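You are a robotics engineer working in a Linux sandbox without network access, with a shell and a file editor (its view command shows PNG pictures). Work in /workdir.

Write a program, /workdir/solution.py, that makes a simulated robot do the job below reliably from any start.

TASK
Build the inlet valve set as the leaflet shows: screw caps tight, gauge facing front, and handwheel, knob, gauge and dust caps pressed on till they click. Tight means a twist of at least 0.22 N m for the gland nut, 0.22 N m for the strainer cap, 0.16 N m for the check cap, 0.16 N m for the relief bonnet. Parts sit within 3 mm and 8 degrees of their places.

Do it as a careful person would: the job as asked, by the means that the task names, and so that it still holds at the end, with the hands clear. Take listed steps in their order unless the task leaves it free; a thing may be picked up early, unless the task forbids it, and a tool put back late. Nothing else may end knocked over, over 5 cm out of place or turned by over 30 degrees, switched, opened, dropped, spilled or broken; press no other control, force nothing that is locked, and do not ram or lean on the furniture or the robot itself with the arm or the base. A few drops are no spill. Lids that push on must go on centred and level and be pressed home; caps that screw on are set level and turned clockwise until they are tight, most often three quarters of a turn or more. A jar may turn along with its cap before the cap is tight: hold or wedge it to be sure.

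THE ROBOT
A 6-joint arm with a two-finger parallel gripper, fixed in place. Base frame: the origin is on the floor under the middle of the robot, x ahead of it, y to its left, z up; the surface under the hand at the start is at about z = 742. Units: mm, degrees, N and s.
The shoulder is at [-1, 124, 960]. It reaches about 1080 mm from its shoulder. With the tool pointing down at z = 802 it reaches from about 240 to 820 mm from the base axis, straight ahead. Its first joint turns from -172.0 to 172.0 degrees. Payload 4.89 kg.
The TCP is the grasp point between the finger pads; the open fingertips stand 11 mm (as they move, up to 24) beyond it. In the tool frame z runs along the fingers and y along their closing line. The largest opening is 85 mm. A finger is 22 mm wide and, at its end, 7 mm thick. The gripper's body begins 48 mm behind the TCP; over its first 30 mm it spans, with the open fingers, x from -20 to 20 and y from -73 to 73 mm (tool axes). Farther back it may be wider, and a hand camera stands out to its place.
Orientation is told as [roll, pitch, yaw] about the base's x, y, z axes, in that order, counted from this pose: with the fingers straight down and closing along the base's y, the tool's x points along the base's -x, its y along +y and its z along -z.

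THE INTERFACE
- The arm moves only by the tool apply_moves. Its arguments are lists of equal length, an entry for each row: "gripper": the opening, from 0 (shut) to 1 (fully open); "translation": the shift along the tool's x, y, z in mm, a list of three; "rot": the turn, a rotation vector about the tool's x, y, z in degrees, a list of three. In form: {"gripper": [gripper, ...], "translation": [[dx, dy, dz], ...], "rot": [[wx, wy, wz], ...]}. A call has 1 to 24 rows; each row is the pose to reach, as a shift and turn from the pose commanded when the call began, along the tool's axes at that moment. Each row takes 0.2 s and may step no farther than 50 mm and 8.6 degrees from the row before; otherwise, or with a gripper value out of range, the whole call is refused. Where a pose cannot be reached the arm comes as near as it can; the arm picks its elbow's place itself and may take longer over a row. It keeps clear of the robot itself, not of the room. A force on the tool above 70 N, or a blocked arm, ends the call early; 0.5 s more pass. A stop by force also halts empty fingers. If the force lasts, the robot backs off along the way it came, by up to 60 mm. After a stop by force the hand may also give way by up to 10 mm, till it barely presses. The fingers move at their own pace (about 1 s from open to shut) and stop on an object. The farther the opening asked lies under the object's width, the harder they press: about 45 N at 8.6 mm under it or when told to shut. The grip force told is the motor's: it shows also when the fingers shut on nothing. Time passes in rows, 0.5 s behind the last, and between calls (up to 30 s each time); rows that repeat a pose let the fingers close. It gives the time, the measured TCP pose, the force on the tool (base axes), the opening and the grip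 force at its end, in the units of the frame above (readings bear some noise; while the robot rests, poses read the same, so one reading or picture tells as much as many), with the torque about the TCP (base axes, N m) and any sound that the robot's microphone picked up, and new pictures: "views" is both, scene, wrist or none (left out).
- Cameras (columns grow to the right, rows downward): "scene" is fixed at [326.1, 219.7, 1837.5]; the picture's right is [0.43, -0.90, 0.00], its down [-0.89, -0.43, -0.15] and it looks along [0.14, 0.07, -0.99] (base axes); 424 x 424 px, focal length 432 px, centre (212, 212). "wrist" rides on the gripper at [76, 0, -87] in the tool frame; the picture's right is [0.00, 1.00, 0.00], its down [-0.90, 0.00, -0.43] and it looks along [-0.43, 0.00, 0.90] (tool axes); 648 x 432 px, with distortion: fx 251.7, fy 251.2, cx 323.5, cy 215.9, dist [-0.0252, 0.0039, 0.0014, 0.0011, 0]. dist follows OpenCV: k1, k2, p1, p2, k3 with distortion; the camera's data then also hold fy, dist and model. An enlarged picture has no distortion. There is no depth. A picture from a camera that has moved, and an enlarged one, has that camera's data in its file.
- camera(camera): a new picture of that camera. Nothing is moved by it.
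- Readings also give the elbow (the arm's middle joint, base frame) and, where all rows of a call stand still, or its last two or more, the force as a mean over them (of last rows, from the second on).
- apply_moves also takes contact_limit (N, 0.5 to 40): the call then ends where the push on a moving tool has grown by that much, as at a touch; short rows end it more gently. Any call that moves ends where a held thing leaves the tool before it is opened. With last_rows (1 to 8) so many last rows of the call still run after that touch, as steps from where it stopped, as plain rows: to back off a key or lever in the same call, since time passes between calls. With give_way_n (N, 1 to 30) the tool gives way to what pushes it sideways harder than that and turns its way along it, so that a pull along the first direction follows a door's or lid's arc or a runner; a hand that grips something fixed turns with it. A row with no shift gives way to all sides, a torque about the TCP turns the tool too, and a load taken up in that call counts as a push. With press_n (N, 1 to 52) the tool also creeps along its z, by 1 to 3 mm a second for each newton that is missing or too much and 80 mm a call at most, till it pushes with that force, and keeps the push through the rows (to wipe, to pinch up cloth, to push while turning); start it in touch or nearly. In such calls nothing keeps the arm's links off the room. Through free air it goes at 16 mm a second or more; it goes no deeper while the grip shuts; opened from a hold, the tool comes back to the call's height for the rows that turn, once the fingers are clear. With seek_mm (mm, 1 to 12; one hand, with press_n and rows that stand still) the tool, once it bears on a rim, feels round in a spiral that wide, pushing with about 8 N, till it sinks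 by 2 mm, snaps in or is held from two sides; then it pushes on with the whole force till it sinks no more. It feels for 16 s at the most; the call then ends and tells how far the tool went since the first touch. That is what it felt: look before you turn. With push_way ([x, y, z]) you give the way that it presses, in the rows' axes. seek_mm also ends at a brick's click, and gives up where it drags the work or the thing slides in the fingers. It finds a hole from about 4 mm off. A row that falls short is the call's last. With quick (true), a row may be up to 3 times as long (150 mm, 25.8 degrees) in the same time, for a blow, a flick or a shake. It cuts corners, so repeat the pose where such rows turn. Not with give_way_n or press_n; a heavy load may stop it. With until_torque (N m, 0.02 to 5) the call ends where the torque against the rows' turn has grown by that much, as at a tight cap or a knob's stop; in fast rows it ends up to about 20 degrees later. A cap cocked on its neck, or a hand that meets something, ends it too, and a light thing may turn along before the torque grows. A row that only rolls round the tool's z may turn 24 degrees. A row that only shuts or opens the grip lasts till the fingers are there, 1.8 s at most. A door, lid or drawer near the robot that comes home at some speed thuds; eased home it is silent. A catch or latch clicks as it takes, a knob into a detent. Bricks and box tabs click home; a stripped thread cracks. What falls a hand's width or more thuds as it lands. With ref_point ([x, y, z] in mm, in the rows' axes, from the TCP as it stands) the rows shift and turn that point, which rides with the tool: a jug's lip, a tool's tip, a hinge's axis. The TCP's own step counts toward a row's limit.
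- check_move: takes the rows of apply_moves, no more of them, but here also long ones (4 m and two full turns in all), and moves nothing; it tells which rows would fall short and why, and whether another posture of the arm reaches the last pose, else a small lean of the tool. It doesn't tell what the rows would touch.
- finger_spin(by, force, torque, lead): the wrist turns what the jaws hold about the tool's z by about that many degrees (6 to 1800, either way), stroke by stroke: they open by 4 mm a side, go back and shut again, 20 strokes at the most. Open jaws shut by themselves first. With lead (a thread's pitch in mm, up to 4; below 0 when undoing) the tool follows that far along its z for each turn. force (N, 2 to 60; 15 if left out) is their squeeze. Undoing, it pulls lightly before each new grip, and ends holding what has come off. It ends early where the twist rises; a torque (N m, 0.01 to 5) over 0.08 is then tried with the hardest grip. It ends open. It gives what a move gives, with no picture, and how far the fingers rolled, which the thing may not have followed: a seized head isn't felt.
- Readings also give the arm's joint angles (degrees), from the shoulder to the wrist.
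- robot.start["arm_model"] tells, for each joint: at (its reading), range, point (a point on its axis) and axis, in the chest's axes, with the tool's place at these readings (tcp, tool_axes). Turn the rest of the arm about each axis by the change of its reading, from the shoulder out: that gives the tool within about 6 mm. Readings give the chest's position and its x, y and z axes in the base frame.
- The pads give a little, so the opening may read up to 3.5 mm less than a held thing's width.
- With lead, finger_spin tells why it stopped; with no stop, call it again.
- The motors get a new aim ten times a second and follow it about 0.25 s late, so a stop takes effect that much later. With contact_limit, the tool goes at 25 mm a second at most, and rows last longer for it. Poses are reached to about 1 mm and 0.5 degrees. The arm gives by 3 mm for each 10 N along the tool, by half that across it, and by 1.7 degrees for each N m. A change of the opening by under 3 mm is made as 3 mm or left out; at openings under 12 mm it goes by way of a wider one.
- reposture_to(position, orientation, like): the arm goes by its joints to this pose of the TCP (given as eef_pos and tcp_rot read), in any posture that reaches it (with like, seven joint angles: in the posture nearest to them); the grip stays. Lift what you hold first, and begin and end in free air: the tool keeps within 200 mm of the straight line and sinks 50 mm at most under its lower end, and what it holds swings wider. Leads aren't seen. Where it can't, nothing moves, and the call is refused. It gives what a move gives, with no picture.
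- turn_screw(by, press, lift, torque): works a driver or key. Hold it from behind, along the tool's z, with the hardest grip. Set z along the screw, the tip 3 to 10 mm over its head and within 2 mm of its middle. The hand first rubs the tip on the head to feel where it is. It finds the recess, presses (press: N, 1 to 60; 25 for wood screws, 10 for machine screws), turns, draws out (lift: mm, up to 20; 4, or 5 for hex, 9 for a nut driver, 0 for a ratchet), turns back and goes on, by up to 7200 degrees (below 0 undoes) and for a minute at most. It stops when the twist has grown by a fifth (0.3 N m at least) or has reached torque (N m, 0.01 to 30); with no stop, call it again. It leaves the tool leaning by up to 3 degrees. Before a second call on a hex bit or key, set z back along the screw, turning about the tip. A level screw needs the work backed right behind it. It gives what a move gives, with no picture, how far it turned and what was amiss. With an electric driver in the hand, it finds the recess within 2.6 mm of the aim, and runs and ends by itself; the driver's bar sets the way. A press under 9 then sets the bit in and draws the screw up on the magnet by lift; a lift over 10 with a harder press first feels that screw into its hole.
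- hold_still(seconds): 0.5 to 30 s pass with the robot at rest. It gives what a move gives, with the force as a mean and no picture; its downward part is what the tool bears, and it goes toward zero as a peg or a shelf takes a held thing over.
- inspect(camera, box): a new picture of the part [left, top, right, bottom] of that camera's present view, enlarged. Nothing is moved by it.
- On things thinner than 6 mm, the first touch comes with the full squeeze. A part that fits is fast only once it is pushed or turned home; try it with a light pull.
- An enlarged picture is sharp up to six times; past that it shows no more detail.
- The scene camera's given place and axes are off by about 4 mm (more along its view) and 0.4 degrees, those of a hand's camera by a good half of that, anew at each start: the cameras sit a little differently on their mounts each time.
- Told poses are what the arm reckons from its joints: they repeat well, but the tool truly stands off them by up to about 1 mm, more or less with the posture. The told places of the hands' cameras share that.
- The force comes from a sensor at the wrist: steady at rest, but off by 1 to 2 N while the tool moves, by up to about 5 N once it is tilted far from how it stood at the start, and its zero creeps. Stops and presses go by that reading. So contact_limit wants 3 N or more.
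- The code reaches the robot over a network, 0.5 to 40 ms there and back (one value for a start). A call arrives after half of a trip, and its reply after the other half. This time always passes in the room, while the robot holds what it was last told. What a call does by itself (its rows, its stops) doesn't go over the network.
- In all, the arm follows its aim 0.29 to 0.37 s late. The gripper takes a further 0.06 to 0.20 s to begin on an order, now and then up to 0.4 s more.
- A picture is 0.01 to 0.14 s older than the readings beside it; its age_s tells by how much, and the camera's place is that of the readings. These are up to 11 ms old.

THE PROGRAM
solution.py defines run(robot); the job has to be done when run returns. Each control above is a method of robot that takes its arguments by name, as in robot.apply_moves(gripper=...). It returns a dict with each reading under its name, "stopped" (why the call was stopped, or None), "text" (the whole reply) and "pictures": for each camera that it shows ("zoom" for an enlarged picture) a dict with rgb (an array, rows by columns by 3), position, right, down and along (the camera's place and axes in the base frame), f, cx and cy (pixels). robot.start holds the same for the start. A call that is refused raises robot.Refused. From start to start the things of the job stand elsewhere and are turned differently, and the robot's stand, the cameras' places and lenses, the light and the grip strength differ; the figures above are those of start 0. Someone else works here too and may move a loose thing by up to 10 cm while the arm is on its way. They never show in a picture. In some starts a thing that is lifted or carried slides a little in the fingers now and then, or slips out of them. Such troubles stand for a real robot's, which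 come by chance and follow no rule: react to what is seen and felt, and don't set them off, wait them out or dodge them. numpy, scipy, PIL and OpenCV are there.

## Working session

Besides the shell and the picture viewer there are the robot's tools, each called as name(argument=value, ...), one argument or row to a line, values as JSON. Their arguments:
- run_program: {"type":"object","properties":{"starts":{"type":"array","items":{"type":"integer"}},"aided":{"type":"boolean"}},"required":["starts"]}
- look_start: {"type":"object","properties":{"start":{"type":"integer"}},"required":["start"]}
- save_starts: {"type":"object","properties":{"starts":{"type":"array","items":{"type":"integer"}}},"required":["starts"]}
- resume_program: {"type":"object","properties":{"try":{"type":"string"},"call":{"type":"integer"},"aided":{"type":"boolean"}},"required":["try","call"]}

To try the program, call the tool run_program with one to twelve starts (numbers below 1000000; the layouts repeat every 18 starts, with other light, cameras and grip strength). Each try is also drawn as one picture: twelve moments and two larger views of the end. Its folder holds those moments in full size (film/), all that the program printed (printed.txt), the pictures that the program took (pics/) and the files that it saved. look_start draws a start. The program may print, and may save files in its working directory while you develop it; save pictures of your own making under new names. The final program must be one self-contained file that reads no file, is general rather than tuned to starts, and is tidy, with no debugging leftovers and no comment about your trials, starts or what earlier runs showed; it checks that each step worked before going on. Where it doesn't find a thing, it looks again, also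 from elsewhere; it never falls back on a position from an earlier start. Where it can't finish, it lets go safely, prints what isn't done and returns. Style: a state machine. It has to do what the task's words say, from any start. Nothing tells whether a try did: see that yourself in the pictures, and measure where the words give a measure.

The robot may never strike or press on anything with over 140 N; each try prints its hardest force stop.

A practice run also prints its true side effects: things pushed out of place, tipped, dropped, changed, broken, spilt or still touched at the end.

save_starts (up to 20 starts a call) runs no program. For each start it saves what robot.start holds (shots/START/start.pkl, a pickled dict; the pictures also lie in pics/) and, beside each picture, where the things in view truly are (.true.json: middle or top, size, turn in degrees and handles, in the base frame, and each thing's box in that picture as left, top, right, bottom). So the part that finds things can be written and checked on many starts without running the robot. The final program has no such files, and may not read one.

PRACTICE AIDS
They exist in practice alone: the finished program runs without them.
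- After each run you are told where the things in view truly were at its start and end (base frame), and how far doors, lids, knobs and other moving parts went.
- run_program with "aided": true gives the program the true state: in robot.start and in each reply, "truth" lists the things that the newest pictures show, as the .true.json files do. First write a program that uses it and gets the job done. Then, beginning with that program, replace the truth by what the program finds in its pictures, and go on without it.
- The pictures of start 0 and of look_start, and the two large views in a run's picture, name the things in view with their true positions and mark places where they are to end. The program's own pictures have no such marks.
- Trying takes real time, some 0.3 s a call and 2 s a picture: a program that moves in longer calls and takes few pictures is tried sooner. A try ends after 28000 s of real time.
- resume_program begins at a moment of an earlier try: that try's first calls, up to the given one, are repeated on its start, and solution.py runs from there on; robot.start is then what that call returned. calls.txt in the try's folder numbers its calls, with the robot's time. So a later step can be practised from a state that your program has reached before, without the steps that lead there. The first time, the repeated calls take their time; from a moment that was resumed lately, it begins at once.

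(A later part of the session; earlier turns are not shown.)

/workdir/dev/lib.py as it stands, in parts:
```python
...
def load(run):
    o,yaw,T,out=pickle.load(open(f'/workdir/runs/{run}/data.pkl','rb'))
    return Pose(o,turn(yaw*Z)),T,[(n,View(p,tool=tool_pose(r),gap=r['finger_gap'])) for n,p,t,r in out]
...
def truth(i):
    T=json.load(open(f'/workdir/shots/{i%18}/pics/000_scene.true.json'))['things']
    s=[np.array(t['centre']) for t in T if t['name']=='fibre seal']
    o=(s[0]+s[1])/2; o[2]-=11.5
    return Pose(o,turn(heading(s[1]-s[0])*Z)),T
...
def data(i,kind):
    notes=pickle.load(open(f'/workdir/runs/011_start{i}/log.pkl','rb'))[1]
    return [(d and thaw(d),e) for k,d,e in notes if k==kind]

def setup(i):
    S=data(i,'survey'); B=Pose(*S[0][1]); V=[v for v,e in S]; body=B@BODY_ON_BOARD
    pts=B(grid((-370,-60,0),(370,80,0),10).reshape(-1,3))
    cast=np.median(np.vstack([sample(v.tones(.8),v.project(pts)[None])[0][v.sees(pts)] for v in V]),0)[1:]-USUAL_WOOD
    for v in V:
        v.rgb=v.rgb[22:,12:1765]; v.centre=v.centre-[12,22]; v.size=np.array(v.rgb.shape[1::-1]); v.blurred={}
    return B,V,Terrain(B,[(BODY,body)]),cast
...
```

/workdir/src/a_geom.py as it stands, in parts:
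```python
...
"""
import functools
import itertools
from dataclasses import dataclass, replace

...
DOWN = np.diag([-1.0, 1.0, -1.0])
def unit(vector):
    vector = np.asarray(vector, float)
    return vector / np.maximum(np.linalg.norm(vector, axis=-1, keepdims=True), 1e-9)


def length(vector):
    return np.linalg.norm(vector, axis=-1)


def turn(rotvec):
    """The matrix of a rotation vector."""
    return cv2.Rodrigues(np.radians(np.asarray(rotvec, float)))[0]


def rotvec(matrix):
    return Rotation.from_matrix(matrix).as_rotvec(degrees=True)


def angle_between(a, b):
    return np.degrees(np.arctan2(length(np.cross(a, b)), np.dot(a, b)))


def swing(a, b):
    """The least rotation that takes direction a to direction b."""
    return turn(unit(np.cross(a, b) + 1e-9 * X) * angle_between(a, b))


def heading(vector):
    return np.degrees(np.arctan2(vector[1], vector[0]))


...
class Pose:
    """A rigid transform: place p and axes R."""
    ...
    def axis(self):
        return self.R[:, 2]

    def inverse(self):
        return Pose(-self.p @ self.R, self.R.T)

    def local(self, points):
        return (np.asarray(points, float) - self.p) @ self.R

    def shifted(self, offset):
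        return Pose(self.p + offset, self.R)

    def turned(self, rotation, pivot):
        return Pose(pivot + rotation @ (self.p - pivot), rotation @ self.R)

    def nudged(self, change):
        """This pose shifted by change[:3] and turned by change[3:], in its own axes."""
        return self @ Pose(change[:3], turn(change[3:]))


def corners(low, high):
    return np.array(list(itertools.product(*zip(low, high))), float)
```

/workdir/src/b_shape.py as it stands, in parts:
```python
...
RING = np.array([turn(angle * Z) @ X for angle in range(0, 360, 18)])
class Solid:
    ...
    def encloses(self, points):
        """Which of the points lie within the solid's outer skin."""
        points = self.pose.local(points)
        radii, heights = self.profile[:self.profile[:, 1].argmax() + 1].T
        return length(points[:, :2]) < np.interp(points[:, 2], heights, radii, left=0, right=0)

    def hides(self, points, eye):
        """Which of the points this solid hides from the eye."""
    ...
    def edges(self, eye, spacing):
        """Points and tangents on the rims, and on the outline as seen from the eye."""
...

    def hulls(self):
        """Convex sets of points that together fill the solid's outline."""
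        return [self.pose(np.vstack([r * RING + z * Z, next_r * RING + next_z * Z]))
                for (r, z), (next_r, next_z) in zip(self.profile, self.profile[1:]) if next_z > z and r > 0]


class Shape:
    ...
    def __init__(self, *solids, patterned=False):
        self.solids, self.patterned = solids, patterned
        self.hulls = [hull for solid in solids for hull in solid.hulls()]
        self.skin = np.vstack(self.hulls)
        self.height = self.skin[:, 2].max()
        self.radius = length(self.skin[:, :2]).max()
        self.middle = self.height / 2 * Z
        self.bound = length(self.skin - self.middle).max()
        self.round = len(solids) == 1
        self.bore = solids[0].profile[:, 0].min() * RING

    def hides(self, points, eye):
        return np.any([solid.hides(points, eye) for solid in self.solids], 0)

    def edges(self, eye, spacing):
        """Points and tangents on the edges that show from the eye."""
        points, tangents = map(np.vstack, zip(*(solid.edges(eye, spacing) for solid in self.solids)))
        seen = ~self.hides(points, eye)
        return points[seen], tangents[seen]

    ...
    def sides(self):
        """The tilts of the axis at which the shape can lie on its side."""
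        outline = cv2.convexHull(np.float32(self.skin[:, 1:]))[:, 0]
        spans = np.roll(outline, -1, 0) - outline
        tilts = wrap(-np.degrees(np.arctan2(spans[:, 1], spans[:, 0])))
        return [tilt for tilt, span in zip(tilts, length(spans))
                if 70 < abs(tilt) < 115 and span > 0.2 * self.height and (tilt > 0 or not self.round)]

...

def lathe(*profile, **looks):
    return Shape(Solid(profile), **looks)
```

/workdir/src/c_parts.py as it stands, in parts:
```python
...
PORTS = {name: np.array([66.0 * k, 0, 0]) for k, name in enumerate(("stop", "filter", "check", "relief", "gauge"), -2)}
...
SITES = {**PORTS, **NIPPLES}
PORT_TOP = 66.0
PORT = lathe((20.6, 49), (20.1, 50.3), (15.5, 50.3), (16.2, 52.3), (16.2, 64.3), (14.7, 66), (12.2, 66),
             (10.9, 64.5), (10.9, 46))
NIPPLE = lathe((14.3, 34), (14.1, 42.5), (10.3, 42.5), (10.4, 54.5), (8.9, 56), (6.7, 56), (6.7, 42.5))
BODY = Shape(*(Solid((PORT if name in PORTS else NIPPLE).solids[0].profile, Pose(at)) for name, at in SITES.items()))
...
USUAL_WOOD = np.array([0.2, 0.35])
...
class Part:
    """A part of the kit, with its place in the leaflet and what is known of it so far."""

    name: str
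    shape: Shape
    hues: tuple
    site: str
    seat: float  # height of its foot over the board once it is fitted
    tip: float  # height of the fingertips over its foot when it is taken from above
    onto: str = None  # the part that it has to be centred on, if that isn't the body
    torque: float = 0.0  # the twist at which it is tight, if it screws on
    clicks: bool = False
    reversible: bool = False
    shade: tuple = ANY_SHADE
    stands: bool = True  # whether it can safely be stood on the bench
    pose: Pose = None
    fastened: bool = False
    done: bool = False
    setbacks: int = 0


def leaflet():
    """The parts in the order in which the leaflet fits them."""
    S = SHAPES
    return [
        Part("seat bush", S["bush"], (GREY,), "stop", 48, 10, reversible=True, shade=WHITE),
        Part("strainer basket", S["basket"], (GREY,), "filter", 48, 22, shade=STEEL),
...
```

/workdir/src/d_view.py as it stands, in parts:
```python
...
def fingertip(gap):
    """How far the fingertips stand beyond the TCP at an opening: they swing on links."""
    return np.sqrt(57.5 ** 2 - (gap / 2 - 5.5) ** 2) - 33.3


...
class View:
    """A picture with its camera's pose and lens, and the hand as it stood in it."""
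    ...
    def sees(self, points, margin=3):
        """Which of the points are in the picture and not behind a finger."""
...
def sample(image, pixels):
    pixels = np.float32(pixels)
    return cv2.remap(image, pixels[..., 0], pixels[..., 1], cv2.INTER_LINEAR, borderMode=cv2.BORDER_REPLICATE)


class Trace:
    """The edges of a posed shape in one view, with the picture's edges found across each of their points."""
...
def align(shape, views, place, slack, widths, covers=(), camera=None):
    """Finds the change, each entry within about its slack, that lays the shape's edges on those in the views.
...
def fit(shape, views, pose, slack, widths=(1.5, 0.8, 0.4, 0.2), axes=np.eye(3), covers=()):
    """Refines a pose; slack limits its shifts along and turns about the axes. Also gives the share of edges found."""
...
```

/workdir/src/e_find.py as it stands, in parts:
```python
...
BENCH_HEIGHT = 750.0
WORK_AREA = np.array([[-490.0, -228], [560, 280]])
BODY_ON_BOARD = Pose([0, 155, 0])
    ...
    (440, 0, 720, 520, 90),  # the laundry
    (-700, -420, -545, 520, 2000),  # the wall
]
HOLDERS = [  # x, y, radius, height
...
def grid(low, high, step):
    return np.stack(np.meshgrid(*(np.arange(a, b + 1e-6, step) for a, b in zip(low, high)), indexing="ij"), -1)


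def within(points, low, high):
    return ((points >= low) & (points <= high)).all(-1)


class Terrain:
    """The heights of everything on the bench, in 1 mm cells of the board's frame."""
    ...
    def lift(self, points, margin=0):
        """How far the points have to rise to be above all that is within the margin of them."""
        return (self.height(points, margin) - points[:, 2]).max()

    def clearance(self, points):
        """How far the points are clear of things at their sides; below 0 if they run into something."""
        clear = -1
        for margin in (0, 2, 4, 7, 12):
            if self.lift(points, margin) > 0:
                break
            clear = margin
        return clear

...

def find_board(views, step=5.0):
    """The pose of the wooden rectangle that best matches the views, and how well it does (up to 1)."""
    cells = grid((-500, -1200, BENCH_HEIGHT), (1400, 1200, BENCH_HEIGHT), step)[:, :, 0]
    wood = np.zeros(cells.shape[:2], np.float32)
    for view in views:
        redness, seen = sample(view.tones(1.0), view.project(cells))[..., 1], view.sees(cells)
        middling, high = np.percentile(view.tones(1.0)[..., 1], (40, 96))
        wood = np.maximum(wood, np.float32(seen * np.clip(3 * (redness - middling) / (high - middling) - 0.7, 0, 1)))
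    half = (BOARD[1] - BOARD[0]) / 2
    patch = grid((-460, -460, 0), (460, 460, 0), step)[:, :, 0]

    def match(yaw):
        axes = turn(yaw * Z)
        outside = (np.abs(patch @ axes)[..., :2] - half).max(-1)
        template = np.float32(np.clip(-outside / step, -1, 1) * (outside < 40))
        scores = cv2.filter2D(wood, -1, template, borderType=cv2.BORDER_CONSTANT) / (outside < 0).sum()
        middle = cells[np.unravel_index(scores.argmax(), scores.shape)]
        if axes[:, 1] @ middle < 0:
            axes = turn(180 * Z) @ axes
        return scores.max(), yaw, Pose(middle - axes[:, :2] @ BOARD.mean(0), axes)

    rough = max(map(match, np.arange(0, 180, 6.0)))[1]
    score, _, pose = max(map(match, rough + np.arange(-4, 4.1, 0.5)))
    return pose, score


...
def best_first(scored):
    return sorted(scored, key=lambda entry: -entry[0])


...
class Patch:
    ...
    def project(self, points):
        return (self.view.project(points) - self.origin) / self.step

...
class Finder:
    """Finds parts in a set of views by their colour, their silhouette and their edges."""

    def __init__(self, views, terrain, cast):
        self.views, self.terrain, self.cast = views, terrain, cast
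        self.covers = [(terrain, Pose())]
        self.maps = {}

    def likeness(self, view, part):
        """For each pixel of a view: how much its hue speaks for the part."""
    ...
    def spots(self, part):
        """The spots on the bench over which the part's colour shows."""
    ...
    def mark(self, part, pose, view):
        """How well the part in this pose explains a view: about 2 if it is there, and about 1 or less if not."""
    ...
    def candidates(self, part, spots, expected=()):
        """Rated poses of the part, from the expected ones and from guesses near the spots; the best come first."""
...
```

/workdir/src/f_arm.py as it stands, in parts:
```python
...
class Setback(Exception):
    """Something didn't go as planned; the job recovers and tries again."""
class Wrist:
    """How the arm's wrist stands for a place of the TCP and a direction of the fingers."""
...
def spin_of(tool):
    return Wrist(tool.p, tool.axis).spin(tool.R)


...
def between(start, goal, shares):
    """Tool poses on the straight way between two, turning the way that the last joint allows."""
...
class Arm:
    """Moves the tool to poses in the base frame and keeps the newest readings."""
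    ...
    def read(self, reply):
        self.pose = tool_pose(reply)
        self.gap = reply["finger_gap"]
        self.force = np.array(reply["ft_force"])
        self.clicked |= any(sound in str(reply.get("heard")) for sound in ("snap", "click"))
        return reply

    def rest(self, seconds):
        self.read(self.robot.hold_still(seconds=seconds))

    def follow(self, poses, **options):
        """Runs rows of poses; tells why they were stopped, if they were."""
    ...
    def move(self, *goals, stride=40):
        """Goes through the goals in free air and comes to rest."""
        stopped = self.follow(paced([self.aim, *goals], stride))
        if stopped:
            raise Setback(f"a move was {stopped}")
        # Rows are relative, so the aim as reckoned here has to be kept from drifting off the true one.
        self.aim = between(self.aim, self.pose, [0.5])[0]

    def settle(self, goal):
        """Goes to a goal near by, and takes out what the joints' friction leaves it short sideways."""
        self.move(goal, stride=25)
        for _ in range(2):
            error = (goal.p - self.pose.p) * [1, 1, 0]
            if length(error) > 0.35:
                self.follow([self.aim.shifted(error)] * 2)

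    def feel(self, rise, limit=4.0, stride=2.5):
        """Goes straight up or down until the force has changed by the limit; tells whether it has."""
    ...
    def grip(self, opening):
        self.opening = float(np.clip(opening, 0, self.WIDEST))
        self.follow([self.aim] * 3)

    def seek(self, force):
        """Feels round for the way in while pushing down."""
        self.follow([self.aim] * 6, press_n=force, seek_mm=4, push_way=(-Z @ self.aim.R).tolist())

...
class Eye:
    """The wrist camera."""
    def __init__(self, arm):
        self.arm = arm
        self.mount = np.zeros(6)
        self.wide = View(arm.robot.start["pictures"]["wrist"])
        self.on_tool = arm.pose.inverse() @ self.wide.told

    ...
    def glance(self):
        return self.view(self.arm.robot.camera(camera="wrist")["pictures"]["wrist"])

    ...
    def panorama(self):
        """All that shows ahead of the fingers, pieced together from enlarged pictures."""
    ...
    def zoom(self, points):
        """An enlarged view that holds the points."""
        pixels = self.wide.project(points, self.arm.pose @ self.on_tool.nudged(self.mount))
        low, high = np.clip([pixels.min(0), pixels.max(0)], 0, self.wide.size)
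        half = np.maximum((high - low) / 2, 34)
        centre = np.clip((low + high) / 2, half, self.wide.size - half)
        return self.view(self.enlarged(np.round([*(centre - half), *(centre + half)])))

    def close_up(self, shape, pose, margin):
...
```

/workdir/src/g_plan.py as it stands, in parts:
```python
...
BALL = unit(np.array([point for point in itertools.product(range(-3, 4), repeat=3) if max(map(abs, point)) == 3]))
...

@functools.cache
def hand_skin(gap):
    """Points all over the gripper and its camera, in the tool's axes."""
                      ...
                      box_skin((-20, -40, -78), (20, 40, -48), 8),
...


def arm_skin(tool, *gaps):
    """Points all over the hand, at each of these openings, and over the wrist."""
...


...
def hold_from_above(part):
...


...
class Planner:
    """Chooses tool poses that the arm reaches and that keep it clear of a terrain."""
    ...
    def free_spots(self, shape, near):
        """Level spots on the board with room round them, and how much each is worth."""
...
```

View /workdir/runs/010_start1/film.png

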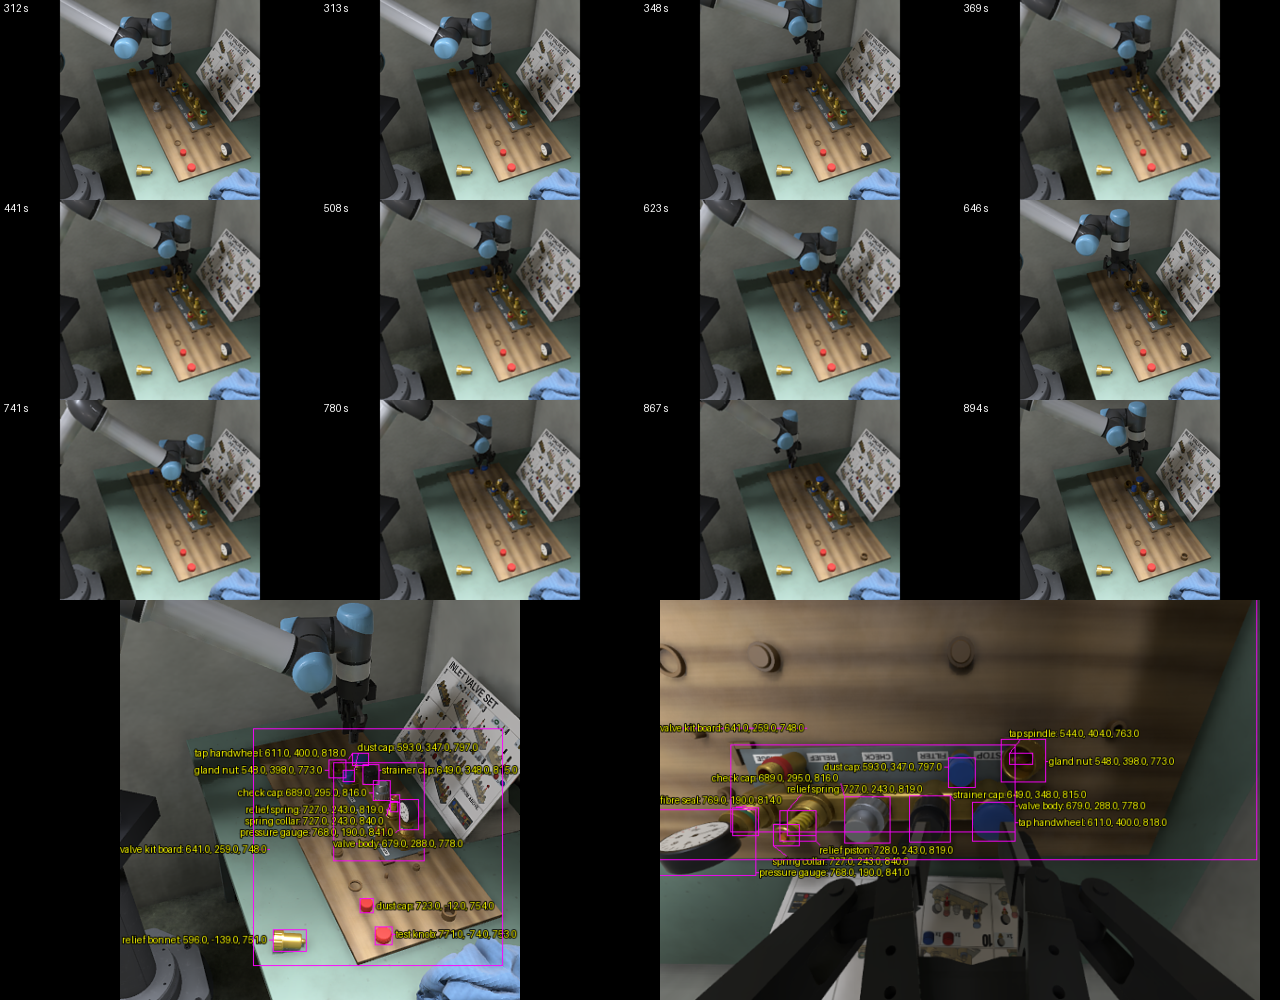

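```bash
cd /workdir && ./py - <<'EOF'
import re
p='src/e_find.py'; s=open(p).read()
s=s.replace("WORK_AREA = np.array([[-490.0, -228], [560, 280]])","WORK_AREA = np.array([[-490.0, -228], [560, 262]])\nWALL = -545.0")
s=s.replace("    (-700, -420, -545, 520, 2000),  # the wall\n","")
s=s.replace('''        clear = -1
        for margin in (0, 2, 4, 7, 12):
            if self.lift(points, margin) > 0:
''','''        clear = -1
        for margin in (0, 2, 4, 7, 12):
            if self.lift(points, margin) > 0 or self.from_wall(points) < margin:
''')
s=s.replace('''    def clearance(self, points):''','''    def from_wall(self, points):
        return self.board.local(points)[:, 0].min() - WALL

    def clearance(self, points):''')
s=s.replace('''    def __init__(self, views, terrain, cast):
        self.views, self.terrain, self.cast = views, terrain, cast
        self.covers = [(terrain, Pose())]
''','''    def __init__(self, views, terrain, cast, covers=None):
        self.views, self.terrain, self.cast = views, terrain, cast
        self.covers = covers or [(terrain, Pose())]
''')
open(p,'w').write(s)
p='src/a_geom.py'; s=open(p).read()
s=s.replace("import functools\n","import enum\nimport functools\n").replace("dataclass, replace","dataclass, field, replace")
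open(p,'w').write(s)
p='src/c_parts.py'; s=open(p).read()
s=s.replace('''    setbacks: int = 0
''','''    setbacks: int = 0
    misses: list = field(default_factory=list)  # where a close look didn't bear out a sighting

    @property
    def allowance(self):
        """How far over its seat it may stand when it has been put in, but not yet fastened."""
        return 8.0 if self.torque else 3.5 if self.clicks else 2.5
''')
open(p,'w').write(s)
EOF
cat > src/h_fitter.py <<'EOF'
# ------------------------------------------------------------------------ moves and looks


class Fitter:
    """What is known of the bench, and the moves and looks that the job's states share."""

    LANE = 50.0  # parts are carried along this line in front of the body, and not over its open ports

    def __init__(self, robot):
        self.robot = robot
        self.arm = Arm(robot)
        self.eye = Eye(self.arm)
        self.parts = leaflet()
        self.board = self.body = self.terrain = self.cast = None
        self.load = self.held = None  # the part in the fingers, and its pose in the tool's axes

    def place_body(self, body):
        self.body, self.board = body, body @ BODY_ON_BOARD.inverse()
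        self.terrain = self.terrain_without()

    def place_part(self, part, pose):
        part.pose = pose
        self.terrain = self.terrain_without()

    def terrain_without(self, *absent):
        things = [(part.shape, part.pose) for part in self.parts if part.pose and part not in absent]
        return Terrain(self.board, [(BODY, self.body), *things])

    def seat(self, part):
        return self.body @ Pose(SITES[part.site] + part.seat * Z)

    def stack(self, part):
        """The shapes and poses of a part's port and of what has been fitted there before it."""
        port = (PORT if part.site in PORTS else NIPPLE, self.body @ Pose(SITES[part.site]))
        earlier = self.parts[:self.parts.index(part)]
        return [port] + [(other.shape, other.pose) for other in earlier if other.site == part.site]

    def attitude(self, yaw):
        """The tool's axes with the fingers down; at yaw 0 the camera is on the robot's side."""
        return self.board.R @ turn((90 + yaw) * Z) @ DOWN

    def outline(self, tool):
        """Points all over the hand, the wrist and what is held."""
        points = arm_skin(tool, self.arm.gap, self.arm.opening)
        return np.vstack([points, (tool @ self.held)(self.load.shape.skin)]) if self.load else points

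    def over(self, tool, room, margin=4):
        """The tool pose, raised till there is that much room under the hand and its load."""
        return tool.shifted(max(self.terrain.lift(self.outline(tool), margin) + room, 0) * Z)

    def travel(self, *goals):
        """Goes straight up, over everything on the way through the goals, and straight down to the last one."""
        way = []
        for start, goal in zip([self.arm.aim, *goals], goals):
            count = int(max(length(goal.p - start.p) / 15, abs(spin_of(goal) - spin_of(start)) / 8,
                            angle_between(start.axis, goal.axis) / 5)) + 2
            way += between(start, goal, np.linspace(0, 1, count))
        way = [tool.shifted(max(20 - self.terrain.from_wall(self.outline(tool)), 0) * self.board.R[:, 0]) for tool in way]
        way = [self.arm.aim, *way, goals[-1]]
        needed = np.array([self.over(tool, 14, 20).p[2] for tool in way])
        if not self.load:
            needed = np.maximum(needed, self.board.p[2] + 115)
        heights = np.minimum(np.maximum.accumulate(needed), np.maximum.accumulate(needed[::-1])[::-1])
        way = [Pose([*tool.p[:2], height], tool.R) for tool, height in zip(way, heights)]
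        self.arm.move(*way, goals[-1], stride=28 if self.load else 42)
        self.check_grip()

    def carry_to_body(self, goal):
        start, end = self.board.local([self.arm.aim(self.held.p), goal(self.held.p)])
        if length((end - start)[:2]) < 50:
            return self.travel(goal)
        back = self.board.R[:, 1]
        return self.travel(self.arm.aim.shifted(min(self.LANE - start[1], 0) * back),
                           goal.shifted((self.LANE - end[1]) * back - end[2] * Z), goal)

    def holding(self):
        return self.load is not None and self.arm.gap > self.arm.opening + 2

    def check_grip(self):
        if self.load and not self.holding():
            raise Setback("the fingers are empty")

    def take(self, part, hold, tool):
        """From over a part, with open fingers: goes down to the tool pose and grips."""
        arm = self.arm
        if arm.feel(tool.p[2] - arm.pose.p[2], limit=5, stride=4):
            if arm.pose.p[2] > tool.p[2] + 2.5:
                raise Setback("the fingers met something on their way down")
            arm.move(arm.pose.shifted(1.5 * Z))
        arm.grip(hold.width - 9)
        if not max(hold.width - 6.5, 2.5) < arm.gap < hold.width + 3:
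            arm.grip(max(arm.gap, hold.width) + 8)
            raise Setback("the fingers didn't close on the part as expected")
        self.load = part
        self.held = hold.tool.inverse().shifted(arm.pose.local(tool.p) * [1, 0, 1])
        self.place_part(part, None)

    def open_fingers(self):
        """Lets go of the load where it is."""
        part, pose = self.load, self.arm.pose @ self.held
        self.load = None
        self.place_part(part, pose)
        self.arm.grip(self.arm.gap + 12)

    def withdraw(self):
        self.arm.move(self.over(self.arm.aim.shifted(5 * Z), 14), stride=25)

    def look_round(self, point, height, box, variant):
        """Enlarged views of a box of points, from two places at a height from which the point shows."""
        yaws = np.roll([0, 70, -70, 130, -130], -(variant % 3))
        tools = [Pose([*point[:2], height], self.attitude(yaw)) @ Pose([-10, side, 0])
                 for yaw in yaws for side in (50, -50, 0, 100, -100, 140, -140)]
        tools = [self.over(tool, 20) for tool in tools if self.terrain.from_wall(self.outline(tool)) > 10]
        terrain = self.terrain_without(*(part for part in self.parts if not part.done))
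        tools = sorted(filter(reachable, tools),
                       key=lambda tool: terrain.hides(point + 8 * RING, tool(self.eye.on_tool.p)).mean() > 0.3)
        pair = next(((first, second) for first, second in itertools.combinations(tools, 2)
                     if length(first(self.eye.on_tool.p) - second(self.eye.on_tool.p)) > 80), None)
        if pair is None:
            raise Setback("there is no place to look from")
        views = []
        for tool in sorted(pair, key=lambda tool: length(tool.p - self.arm.pose.p)):
            self.travel(tool)
            views.append(self.eye.zoom(box))
        return views

    def measure_load(self):
        """Looks how the load sits in the fingers: as it was taken, or slid and swung between the pads."""
        shape, tool = self.load.shape, self.arm.pose
        views = [self.eye.close_up(shape, tool @ self.held, 10)]
        pose, share = fit(shape, views, tool @ self.held, [0.7, 0.5, 0.4, 0.3, 0.3, 0], (0.8, 0.4, 0.2), tool.R)
        found = [(share + 0.06, pose)]
        pads = tool((fingertip(self.arm.gap) - 6) * Z)
        for drop, swung in itertools.product((0, 4), (0, -10, 10)):
            guess = (tool @ self.held).turned(turn(swung * tool.R[:, 1]), pads).shifted(-drop * Z)
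            found.append(fit(shape, views, guess, [2, 0.5, 2, 0.5, 6, 0], (2.5, 1.5, 0.8, 0.4, 0.2), tool.R)[::-1])
        self.held = tool.inverse() @ best_first(found)[0][1]

    def measure_stack(self, part, views, covers=()):
        """Refines the stack (see there) from views of it: the body has some play, and the arm isn't exact."""
        (port, pose), *fitted = self.stack(part)
        seen, _ = fit(port, views, pose, [1, 1, 0, 0, 0, 0], (1.2, 0.7, 0.4, 0.2), covers=[*fitted, *covers])
        return [(shape, place.shifted(seen.p - pose.p)) for shape, place in [(port, pose), *fitted]]

    def measure_target(self):
        """Looks where the load has to go in: the middle of its port, or of the part that guides it."""
        part = self.load
        covers = [(part.shape, self.arm.pose @ self.held)]
        points = np.vstack([pose(shape.skin) for shape, pose in self.stack(part)])
        views = [self.eye.zoom(np.vstack([points + 4 * side for side in RING[::5]]))]
        stack = self.measure_stack(part, views, covers)
        target = stack[0][1]
        for guide in self.parts:
            for shape, pose in stack if guide.name == part.onto else ():
                if shape is guide.shape:
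                    others = [entry for entry in stack if entry[0] is not shape]
                    target, _ = fit(shape, views, pose, [0.4, 0.4, 0, 0, 0, 0], (0.6, 0.3, 0.2), covers=covers + others)
        return np.array([*target.p[:2], self.seat(part).p[2]])

    def lower(self, level, allowance):
        """Feels down till the TCP is within the allowance of a level, working round what is in the way."""
        arm, unloaded = self.arm, self.arm.force
        for attempt in range(6):
            if attempt in (2, 4):
                arm.seek(12)
            else:
                arm.feel(min(level - arm.aim.p[2] - 1.5, -1), limit=8 if attempt else 5, stride=2)
            self.check_grip()
            if arm.pose.p[2] < level + allowance:
                return
            sideways = (arm.force - unloaded) * [1, 1, 0]
            if length(sideways) > 2:
                arm.follow([arm.aim.shifted(unit(sideways) * min(0.3 + 0.1 * length(sideways), 1))] * 2)
        raise Setback("the part doesn't go in")

    def push(self, force, depth):
        """Pushes down in short steps till something clicks, the force is reached or the depth is used up."""
        arm = self.arm
        lowest = arm.pose.p[2] - depth
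        for _ in range(30):
            if arm.clicked or arm.force[2] > force or arm.pose.p[2] < lowest:
                break
            arm.follow([arm.aim.shifted(-step * Z) for step in (1, 2, 2)])


EOF
cat > src/i_job.py <<'EOF'
# -------------------------------------------------------------------------- the state machine

State = enum.Enum("State", "FIND_BOARD CALIBRATE SURVEY NEXT_STEP LOCATE PICK SET_DOWN INSERT SCREW PRESS "
                           "VERIFY RECOVER PARK END")


class Job(Fitter):
    """Each state is the method of that name; it returns the next state, or raises a Setback."""

    MOST_SETBACKS = 10  # for each part

    def __init__(self, robot):
        super().__init__(robot)
        self.part = self.parts[0]
        self.views = self.destination = None
        self.calibrated = False
        self.surveys = self.picks = 0

    def run(self, state=State.FIND_BOARD):
        while state is not State.END:
            try:
                state = getattr(self, state.name.lower())()
            except (Setback, self.robot.Refused) as trouble:
                print(f"{self.part.name}, {state.name}: {trouble}")
                self.part.setbacks += 1
                if state is State.PARK:
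                    state = State.END
                else:
                    state = State.RECOVER if self.part.setbacks <= self.MOST_SETBACKS else State.PARK
        undone = [part.name for part in self.parts if not part.done]
        print("Not done: " + ", ".join(undone) if undone else "The valve set is built.")

    def find_board(self):
        """Finds the board roughly, from the start or from further to the sides."""
        home, views = self.arm.aim, []
        for bearing in (0, 25, -25):
            if bearing:
                self.arm.move(home.turned(turn(bearing * Z), Wrist.SHOULDER))
            views += [View(self.robot.camera(camera="scene")["pictures"]["scene"]), self.eye.glance()]
            board, score = match_board(views)
            if score > 0.7:
                self.place_body(board @ BODY_ON_BOARD)
                return State.CALIBRATE
        self.arm.move(home)
        raise Setback("the board isn't in sight")

    def calibrate(self):
        """Finds the valve body and how the camera sits on the hand, from six views and one touch."""
        arm, eye, views = self.arm, self.eye, []
        arm.opening, eye.mount = 24.0, np.zeros(6)
        stations = [(0, 0, 150, 160), (-100, 0, 75, 62), (0, -85, 75, 45), (0, 0, 65, 45), (0, 85, 75, 45), (100, 0, 75, 62)]
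        for x, yaw, height, half in stations:
            self.travel(Pose(self.body([x, 0, PORT_TOP + height]), self.attitude(yaw)) @ Pose(-20 * X))
            views.append(eye.zoom(self.body(corners((x - half, -70 if x else -45, PORT_TOP), (x + half, 30, PORT_TOP)))))
        body, mount, share = match_body(views, self.body)
        if share < 0.42:
            raise Setback("the valve body doesn't match its pictures")
        self.place_body(body)

        self.travel(Pose(body((PORT_TOP + fingertip(arm.gap) + 10) * Z), self.attitude(0)))
        if not arm.feel(-20, stride=1):
            raise Setback("the valve body isn't where it was seen")
        arm.rest(0.5)
        error = (arm.pose.p[2] - fingertip(arm.gap) - body.p[2] - PORT_TOP) * Z
        eye.mount = mount - [*(error @ arm.pose.R @ eye.on_tool.R * -1), 0, 0, 0]
        self.place_body(body.shifted(error))
        self.withdraw()
        self.calibrated = True
        return State.SURVEY

    def survey(self):
        """Looks over the whole bench, each time from other places, and finds all the loose parts."""
        self.arm.opening = 0.0
        offset = 30 * RING[7 * self.surveys % 20] * min(self.surveys, 1)
        self.surveys += 1
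        views = []
        for x, y, yaw in ((280, -35, 0), (0, -45, 0), (-280, -35, 0), (-130, 150, 85), (130, 150, -85)):
            tools = [Pose(self.board([x, y, 330] + offset + inward * unit([-x, 60 - y, 0])), self.attitude(yaw))
                     for inward in range(0, 120, 20)]
            for tool in itertools.islice(filter(reachable, tools), 1):
                self.travel(tool)
                views.append(self.eye.panorama())
        self.cast = colour_cast(views, self.board)
        loose = [part for part in self.parts if not part.done]
        for part, pose in Finder(views, self.terrain_without(*loose), self.cast).sort_out(loose).items():
            part.pose = pose
        self.terrain = self.terrain_without()
        if self.part.pose is None:
            raise Setback("the part is nowhere in sight")
        return State.LOCATE

    def next_step(self):
        """Goes on to the leaflet's next part."""
        self.part.done, self.picks = True, 0
        if self.part is self.parts[-1]:
            return State.PARK
        self.part = self.parts[self.parts.index(self.part) + 1]
        return State.LOCATE if self.part.pose else State.SURVEY

    def locate(self):
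        """Takes a close look at the part where it was last seen."""
        part, terrain = self.part, self.terrain_without(self.part)
        middle = part.pose(part.shape.middle)
        box = middle + (part.shape.bound + 22) * BALL
        self.views = self.look_round(middle, middle[2] + 135, box, part.setbacks)
        spot = np.array([*middle[:2], terrain.height(middle)])
        found = Finder(self.views, terrain, self.cast).candidates(part, [spot], [part.pose])
        if not found or found[0][0] < 1.35:
            part.misses.append(middle)
            raise Setback("the part isn't where it was last seen")
        self.place_part(part, right_way_up(part, found[0][1]))
        return State.PICK

    def pick(self):
        """Plans a hold, makes sure that the part is still there, takes it and lifts it."""
        part, arm, terrain = self.part, self.arm, self.terrain_without(self.part)
        self.picks += 1
        plans = list(itertools.islice(Planner(terrain).plans(part, self.seat(part)), 1 + part.setbacks // 2))
        if not plans or self.picks > 4 * (1 + part.setbacks):
            raise Setback("no hold brings the part any further")
        hold, tool, arm.opening, self.destination = plans[-1]
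        self.travel(self.over(tool, 12))
        view = self.eye.close_up(part.shape, part.pose, 12)
        seen, _ = fit(part.shape, [view], part.pose, [1, 1, 0.3, 0, 0, 0], covers=[(terrain, Pose())])
        if length(seen.p - part.pose.p) > 3 or Finder([view], terrain, self.cast).mark(part, seen, view) < 1.0:
            raise Setback("the part has moved")
        tool = tool.shifted(seen.p - part.pose.p)
        arm.settle(self.over(tool, 5))
        self.take(part, hold, tool)
        if arm.feel(10, limit=12, stride=4):
            self.open_fingers()
            raise Setback("the part is stuck")
        self.check_grip()
        return State.INSERT if length(self.destination.p - self.seat(part).p) < 1 else State.SET_DOWN

    def set_down(self):
        """Stands or lays the part on the board, to take it anew."""
        arm, destination = self.arm, self.destination
        self.travel(self.over(destination @ self.held.inverse(), 14))
        self.measure_load()
        pose = arm.pose @ self.held
        tool = Pose(destination.p, swing(pose.axis, destination.axis) @ pose.R) @ self.held.inverse()
        arm.move(self.over(tool, 6), stride=20)
        arm.feel(-12, stride=1.5)
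        self.open_fingers()
        self.withdraw()
        return State.LOCATE

    def insert(self):
        """Brings the part over its place, lines it up by sight and lowers it by feel."""
        part, arm = self.part, self.arm
        tool = self.over(self.destination @ self.held.inverse(), 14)
        self.carry_to_body(self.over(tool.shifted(-part.shape.radius * tool.R[:, 0] * [1, 1, 0]), 14))
        self.measure_load()
        pose = arm.pose @ self.held
        tool = Pose(self.measure_target(), swing(pose.axis, Z) @ pose.R) @ self.held.inverse()
        tool = tool.shifted(max(self.terrain.lift(tool(hand_skin(round(arm.gap + 3)))), 0) * Z)
        arm.settle(self.over(tool, 12), self.over(tool, 3, 0))
        arm.clicked = part.fastened = False
        self.lower(tool.p[2], part.allowance)
        if part.torque or part.clicks:
            return State.SCREW if part.torque else State.PRESS
        self.open_fingers()
        self.withdraw()
        return State.VERIFY

    def screw(self):
        """Starts the cap's thread under a light push, then turns it till it is tight."""
        part, arm = self.part, self.arm
        hold = hold_from_above(part)
        if not self.load:
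            tool = Pose(part.pose.p + hold.tool.p, self.attitude(0))
            arm.opening = hold.width + 12
            self.travel(self.over(tool, 8))
            self.take(part, hold, tool)
        foot = arm.pose(self.held.p)
        angles = np.linspace(0, min(90, 165 - spin_of(arm.aim)), 13)[1:]
        arm.follow([arm.aim.turned(turn(-angle * Z), foot) for angle in angles], press_n=8, until_torque=0.3)
        self.open_fingers()
        arm.settle(Pose(part.pose.p + hold.tool.p, swing(arm.pose.axis, -Z) @ arm.pose.R))
        part.fastened = any(arm.screw(1080, part.torque + 0.09) for _ in range(3))
        arm.grip(hold.width + 12)
        self.withdraw()
        if not part.fastened:
            raise Setback("the cap doesn't get tight")
        return State.VERIFY

    def press(self):
        """Pushes the part home as it is held and, if that isn't enough, with shut fingers on its top."""
        part, arm = self.part, self.arm
        if self.load:
            self.push(32, (arm.pose @ self.held).p[2] - self.seat(part).p[2] + 2.5)
            arm.move(arm.pose)
            self.open_fingers()
            self.withdraw()
        if not arm.clicked:
            arm.grip(0)
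            self.travel(Pose(part.pose.p + (part.shape.height + fingertip(0) + 10) * Z, arm.aim.R))
            arm.feel(-16, limit=5, stride=1.5)
            self.push(52, 8)
            self.withdraw()
        part.fastened = arm.clicked
        if not part.fastened:
            raise Setback("the part didn't click")
        return State.VERIFY

    def verify(self):
        """Looks whether the part sits in its place, and decides what it still needs."""
        part, shape, seat = self.part, self.part.shape, self.seat(self.part)
        terrain = self.terrain_without(part)
        perch = max(terrain.lift(seat(shape.skin)), 0)
        top = seat((perch + shape.height) * Z)
        box = np.vstack([seat.p - 10 * Z + 32 * RING, top + 4 * Z + 32 * RING])
        self.views = self.look_round(top, max(top[2] + 45, seat.p[2] + 100), box, part.setbacks)
        stack = self.measure_stack(part, self.views, [(shape, seat)])
        seat = Pose([*stack[0][1].p[:2], seat.p[2]], seat.R)
        pose = Finder(self.views, terrain, self.cast, stack).on_site(part, seat, perch)
        self.place_part(part, pose)
        if pose is None:
            return State.SURVEY
        aside, high = length((pose.p - seat.p)[:2]), pose.p[2] - seat.p[2]
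        askew = angle_between(pose.axis, Z) if shape.round else length(rotvec(pose.R @ seat.R.T))
        if aside < 1.8 and askew < 6:
            if (part.torque or part.clicks) and not part.fastened and high < part.allowance:
                return State.SCREW if part.torque else State.PRESS
            if high < 2:
                return State.NEXT_STEP
        return State.PICK

    def recover(self):
        """Gets the hand clear, and goes back to the state that can tell how things stand."""
        arm, part = self.arm, self.part
        arm.rest(2)
        arm.aim = arm.pose
        if not self.calibrated:
            arm.move(Pose([*arm.aim.p[:2], self.robot.start["eef_pos"][2]], arm.aim.R))
            return State.FIND_BOARD
        last_seen = arm.pose @ self.held if self.load else part.pose
        at_site = last_seen is None or length((last_seen.p - self.seat(part).p)[:2]) < 35
        if not self.holding():
            self.load = None
        elif not at_site:
            arm.feel(-200)
            self.open_fingers()
        elif arm.feel(self.over(arm.aim, 5).p[2] - arm.aim.p[2] + 1, limit=20):
            self.open_fingers()
        else:
            return State.INSERT
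        self.withdraw()
        return State.VERIFY if at_site else State.SURVEY

    def park(self):
        """Puts down what is still held, and takes the hand clear of the work."""
        if self.holding():
            spot = Planner(self.terrain).free_spots(self.load.shape, self.arm.pose.p)[0][1]
            self.travel(self.over(self.arm.pose.shifted(spot - self.arm.pose(self.held.p)), 10))
            self.arm.feel(-25)
            self.open_fingers()
        self.load = None
        if self.calibrated:
            self.travel(Pose(self.board([0, 60, 300]), self.attitude(0)))
        return State.END


def run(robot):
    Job(robot).run()
EOF
./py - <<'EOF'
p='src/e_find.py'; s=open(p).read()
s=s.replace("def find_board(views","def match_board(views")
s=s.replace('''@functools.cache
def likeness_table''','''def match_body(views, rough):
    """The body's pose, the camera's offset on its mount (see View) and the share of edges that they explain."""
    found = []
    for offset in sorted(grid((-7, -7, -7), (7, 7, 7), 7).reshape(-1, 3), key=lambda offset: length(offset - 4 * Z)):
        found.append(fit(BODY, views, rough @ Pose(offset), [10, 10, 10, 0, 0, 1.5], (9, 6, 4, 3, 2, 1.2))[::-1])
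        if len(found) >= 3 and best_first(found)[0][0] > 0.79:
            break
    body = best_first(found)[0][1]
    change, share = align(BODY, views, lambda change: body.nudged(change[:6]), [5, 5, 5, 0, 0, 1, 3, 3, 3, 0.3, 0.3, 0.3],
                          (3, 2, 1.5, 0.8, 0.4, 0.2), camera=lambda change, view: view.told.nudged(change[6:]))
    return body.nudged(change[:6]), change[6:], share


def colour_cast(views, board):
    """How the hue of the board's wood differs from the usual one."""
    points = board(grid((-370, -60, 0), (370, 80, 0), 10).reshape(1, -1, 3))
    tones = np.vstack([sample(view.tones(0.8), view.project(points))[view.sees(points)] for view in views])
    return np.median(tones, 0)[1:] - USUAL_WOOD


def right_way_up(part, pose):
    """The same pose with the axis upward, if the part is alike at both ends."""
    if part.reversible and pose.axis[2] < 0:
        return pose @ Pose(part.shape.height * Z, DOWN)
    return pose


@functools.cache
def likeness_table''')
s=s.rstrip('\n')+'''

    def sort_out(self, parts):
        """A pose for each of the parts, or None; the surest sightings claim their spots first."""
        sightings = []
        for part in parts:
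            for rating, pose in self.candidates(part, self.spots(part)):
                middle = pose(part.shape.middle)
                if rating > 0.9 and within(self.terrain.board.local(middle)[:2], *WORK_AREA):
                    doubt = 0.25 * sum(length(middle - miss) < 15 for miss in part.misses)
                    detour = 1e-5 * length(middle - self.terrain.board(BODY_ON_BOARD(SITES[part.site])))
                    sightings.append((rating - doubt - detour, part, pose))
        poses = dict.fromkeys(parts)
        for _, part, pose in best_first(sightings):
            if not poses[part] and not any(place and overlap(part.shape, pose, other.shape, place)
                                           for other, place in poses.items()):
                poses[part] = right_way_up(part, pose)
        return poses

    def on_site(self, part, seat, perch):
        """The part's pose if it shows in its seat, or up to the height of the perch over that; else None."""
        shape, found = part.shape, []
        pose, _ = fit(shape, self.views, seat, [0.7, 0.7, 0.7, 1, 1, 3], (1, 0.5, 0.25), covers=self.covers)
        found.append((self.presence(part, pose) + 0.1, pose))
        for height in np.linspace(0, perch, int(perch / 5) + 2):
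            pose, _ = fit(shape, self.views, seat.shifted(height * Z), [3, 3, 3, 8, 8, 8], (3, 2, 1, 0.5, 0.25),
                          covers=self.covers)
            found.append((self.presence(part, pose), pose))
        rating, pose = best_first(found)[0]
        return pose if rating > 0.8 else None

    def presence(self, part, pose):
        """Like a rating, for a part that may be mostly covered: the share of its edges and of its colour that show."""
        shape, marks = part.shape, []
        for view in self.views:
            trace = Trace(view, shape, pose, 1.0, self.covers)
            points = pose(shape.surface)
            shows = view.sees(points)
            for cover, place in [(shape, pose), *self.covers]:
                shows &= ~cover.hides(place.local(points), place.local(view.pose.p))
            if len(trace.points) > 5 and shows.any():
                marks.append(trace.match(np.zeros(len(trace.points)), 0.3)[1].mean()
                             + sample(self.likeness(view, part), view.project(points[shows])[None]).mean())
        return sum(marks) / len(self.views)


'''
open(p,'w').write(s)

p='src/b_shape.py'; s=open(p).read()
s=s.replace('''    def hulls(self):''','''    def surface(self):
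        """Points spread over the faces, off their edges."""
        rings = []
        for start, end in zip(self.profile, np.roll(self.profile, -1, 0)):
            inner = np.linspace(start, end, int(length(end - start) / 2.5) + 2)[1:-1]
            rings += [r * RING + z * Z for r, z in inner if r > 0]
        return self.pose(np.vstack(rings))

    def hulls(self):''')
s=s.replace('''        self.height = self.skin''','''        self.surface = np.vstack([solid.surface() for solid in solids])
        self.height = self.skin''')
s=s.replace('''def lathe(''','''def overlap(shape, pose, other, place):
    """Whether two posed shapes take up much the same room."""
    def share_within(inner, inner_pose, outer, outer_pose):
        points = outer_pose.local(inner_pose(inner.middle + 0.7 * (inner.surface - inner.middle)))
        return np.any([solid.encloses(points) for solid in outer.solids], 0).mean()

    return max(share_within(shape, pose, other, place), share_within(other, place, shape, pose)) > 0.15


def lathe(''')
open(p,'w').write(s)

p='src/f_arm.py'; s=open(p).read()
s=s.replace('''    def settle(self, goal):
        """Goes to a goal near by, and takes out what the joints' friction leaves it short sideways."""
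        self.move(goal, stride=25)
        for _ in range(2):
            error = (goal.p - self.pose.p) * [1, 1, 0]''','''    def settle(self, *goals):
        """Goes through goals near by, and takes out what the joints' friction leaves it short sideways."""
        self.move(*goals, stride=15)
        for _ in range(2):
            error = (goals[-1].p - self.pose.p) * [1, 1, 0]''')
open(p,'w').write(s.rstrip('\n')+'\n\n\n')
p='src/g_plan.py'; s=open(p).read(); open(p,'w').write(s.strip('\n')+'\n\n\n')
p='src/i_job.py'; s=open(p).read()
s=s.replace("eye.mount = mount - [*(error @ arm.pose.R @ eye.on_tool.R * -1), 0, 0, 0]","eye.mount = mount + [*(error @ arm.pose.R @ eye.on_tool.R), 0, 0, 0]")
open(p,'w').write(s)
EOF
cat > dev/t_cal.py <<'EOF'
from dev.lib import *
from multiprocessing import Pool
cv2.setNumThreads(1)
def one(i):
    D=data(i,'cal'); V=[v for v,e in D]; rough=Pose(*D[0][1]); t0=time.time()
    body,mount,share=match_body(V,rough); BT=truth(i)[0]
    out='%d %s %s %.2f %.0fs'%(i,BT.local(body.p),mount,share,time.time()-t0)
    B,V,ter,cast=setup(i); T=data(i,'things')[0][1]; parts=leaflet(); t0=time.time()
    T.append(dict(name='pressure gauge',centre=B([345,150,42.5]),tilt=0))
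    for p,pose in Finder(V,ter,cast).sort_out(parts).items():
        nm=TRUE.get(p.name,p.name)
        if pose is None: out+=' MISSING '+p.name; continue
        d=[(length(pose(p.shape.middle)-t['centre']),t['tilt']) for t in T if t['name']==nm]
        if d and nm!='dust cap' and (min(d)[0]>4 or (not p.reversible and abs(angle_between(pose.axis,Z)-min(d)[1])>10)): out+=' WRONG %s %s %.0f'%(p.name,B.local(pose.p),angle_between(pose.axis,Z))
    return out+' %.0fs'%(time.time()-t0)
for r in Pool(2).map(one,STARTS): print(r)
EOF
./py dev/t_cal.py
```

```text
18 [  0.37 154.49  -4.97] [ 1.44  0.14  1.18 -0.16 -0.07 -0.15] 0.54 33s 49s
20 [ -0.01 155.05  -8.2 ] [ 1.55  2.19  1.07 -0.18 -0.08 -0.09] 0.59 36s 52s
22 [  0.79 154.88   1.48] [ 3.71  1.29 -0.01  0.17 -0.08  0.01] 0.57 4s 46s
26 [ -0.72 154.85  -4.17] [ 0.66 -0.79  0.31  0.01  0.14  0.15] 0.58 5s 50s
29 [  0.78 155.51  -9.54] [-0.85  0.28 -1.2   0.16 -0.14 -0.22] 0.52 5s 54s
30 [  0.38 154.61 -12.14] [ 0.51  0.05 -0.32  0.16 -0.07  0.31] 0.57 5s 53s
31 [ -0.02 155.14   1.33] [-0.21 -2.97 -2.28 -0.07  0.04  0.11] 0.59 5s 53s
32 [  0.43 154.24  -0.66] [ 0.78  0.16 -0.1  -0.06  0.02  0.08] 0.50 5s 55s
33 [ -1.44 158.23 -13.06] [-0.13  0.22 -1.02  0.17 -0.14 -0.14] 0.48 5s 54s
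34 [ -0.59 154.57  -1.97] [ 0.16 -2.76  0.27 -0.28 -0.17 -0.1 ] 0.59 5s 50s
```

```bash
cd /workdir && ./py - <<'EOF'
from dev.lib import *
for i in STARTS:
    T=data(i,'things')[0][1]; s=[np.array(t['centre']) for t in T if t['name']=='fibre seal']
    BT=Pose((s[0]+s[1])/2-11.5*Z,turn(heading(s[1]-s[0])*Z)); B=Pose(*data(i,'survey')[0][1])
    print(i,BT.p,truth(i)[0].p,BT.local(B.p))
print([truth(i)[0].p[2] for i in range(18)])
EOF
```

```text
18 [505.  280.  750.5] [505.  280.  754.5] [ 0.26 -0.51 -1.2 ]
20 [474.   61.5 746.5] [474.   61.5 754.5] [-0.32  0.05  0.39]
22 [591.5 309.  749.5] [591.  309.5 745.5] [-0.   -0.23 -0.51]
26 [414.5 261.5 743.5] [414.5 261.5 742.5] [-0.48 -0.15 -0.11]
29 [435.  307.  747.5] [434.5 307.5 751.5] [-0.36  0.62 -0.91]
30 [412.5 394.  742.5] [412.5 394.  751.5] [ 0.11 -0.39 -1.01]
31 [499.  159.  755.5] [499.  159.  750.5] [0.17 0.14 0.09]
32 [600.5 265.5 753.5] [600.5 266.  755.5] [ 0.39 -0.43  0.19]
33 [436.5 370.  746.5] [436.5 370.  758.5] [-0.32 -0.3  -0.4 ]
34 [494.  388.  754.5] [494.  388.  752.5] [-0.41 -0.43 -0.7 ]
[np.float64(754.5), np.float64(745.5), np.float64(754.5), np.float64(743.5), np.float64(745.5), np.float64(748.5), np.float64(750.5), np.float64(756.5), np.float64(742.5), np.float64(750.5), np.float64(757.5), np.float64(751.5), np.float64(751.5), np.float64(750.5), np.float64(755.5), np.float64(758.5), np.float64(752.5), np.float64(755.5)]
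```

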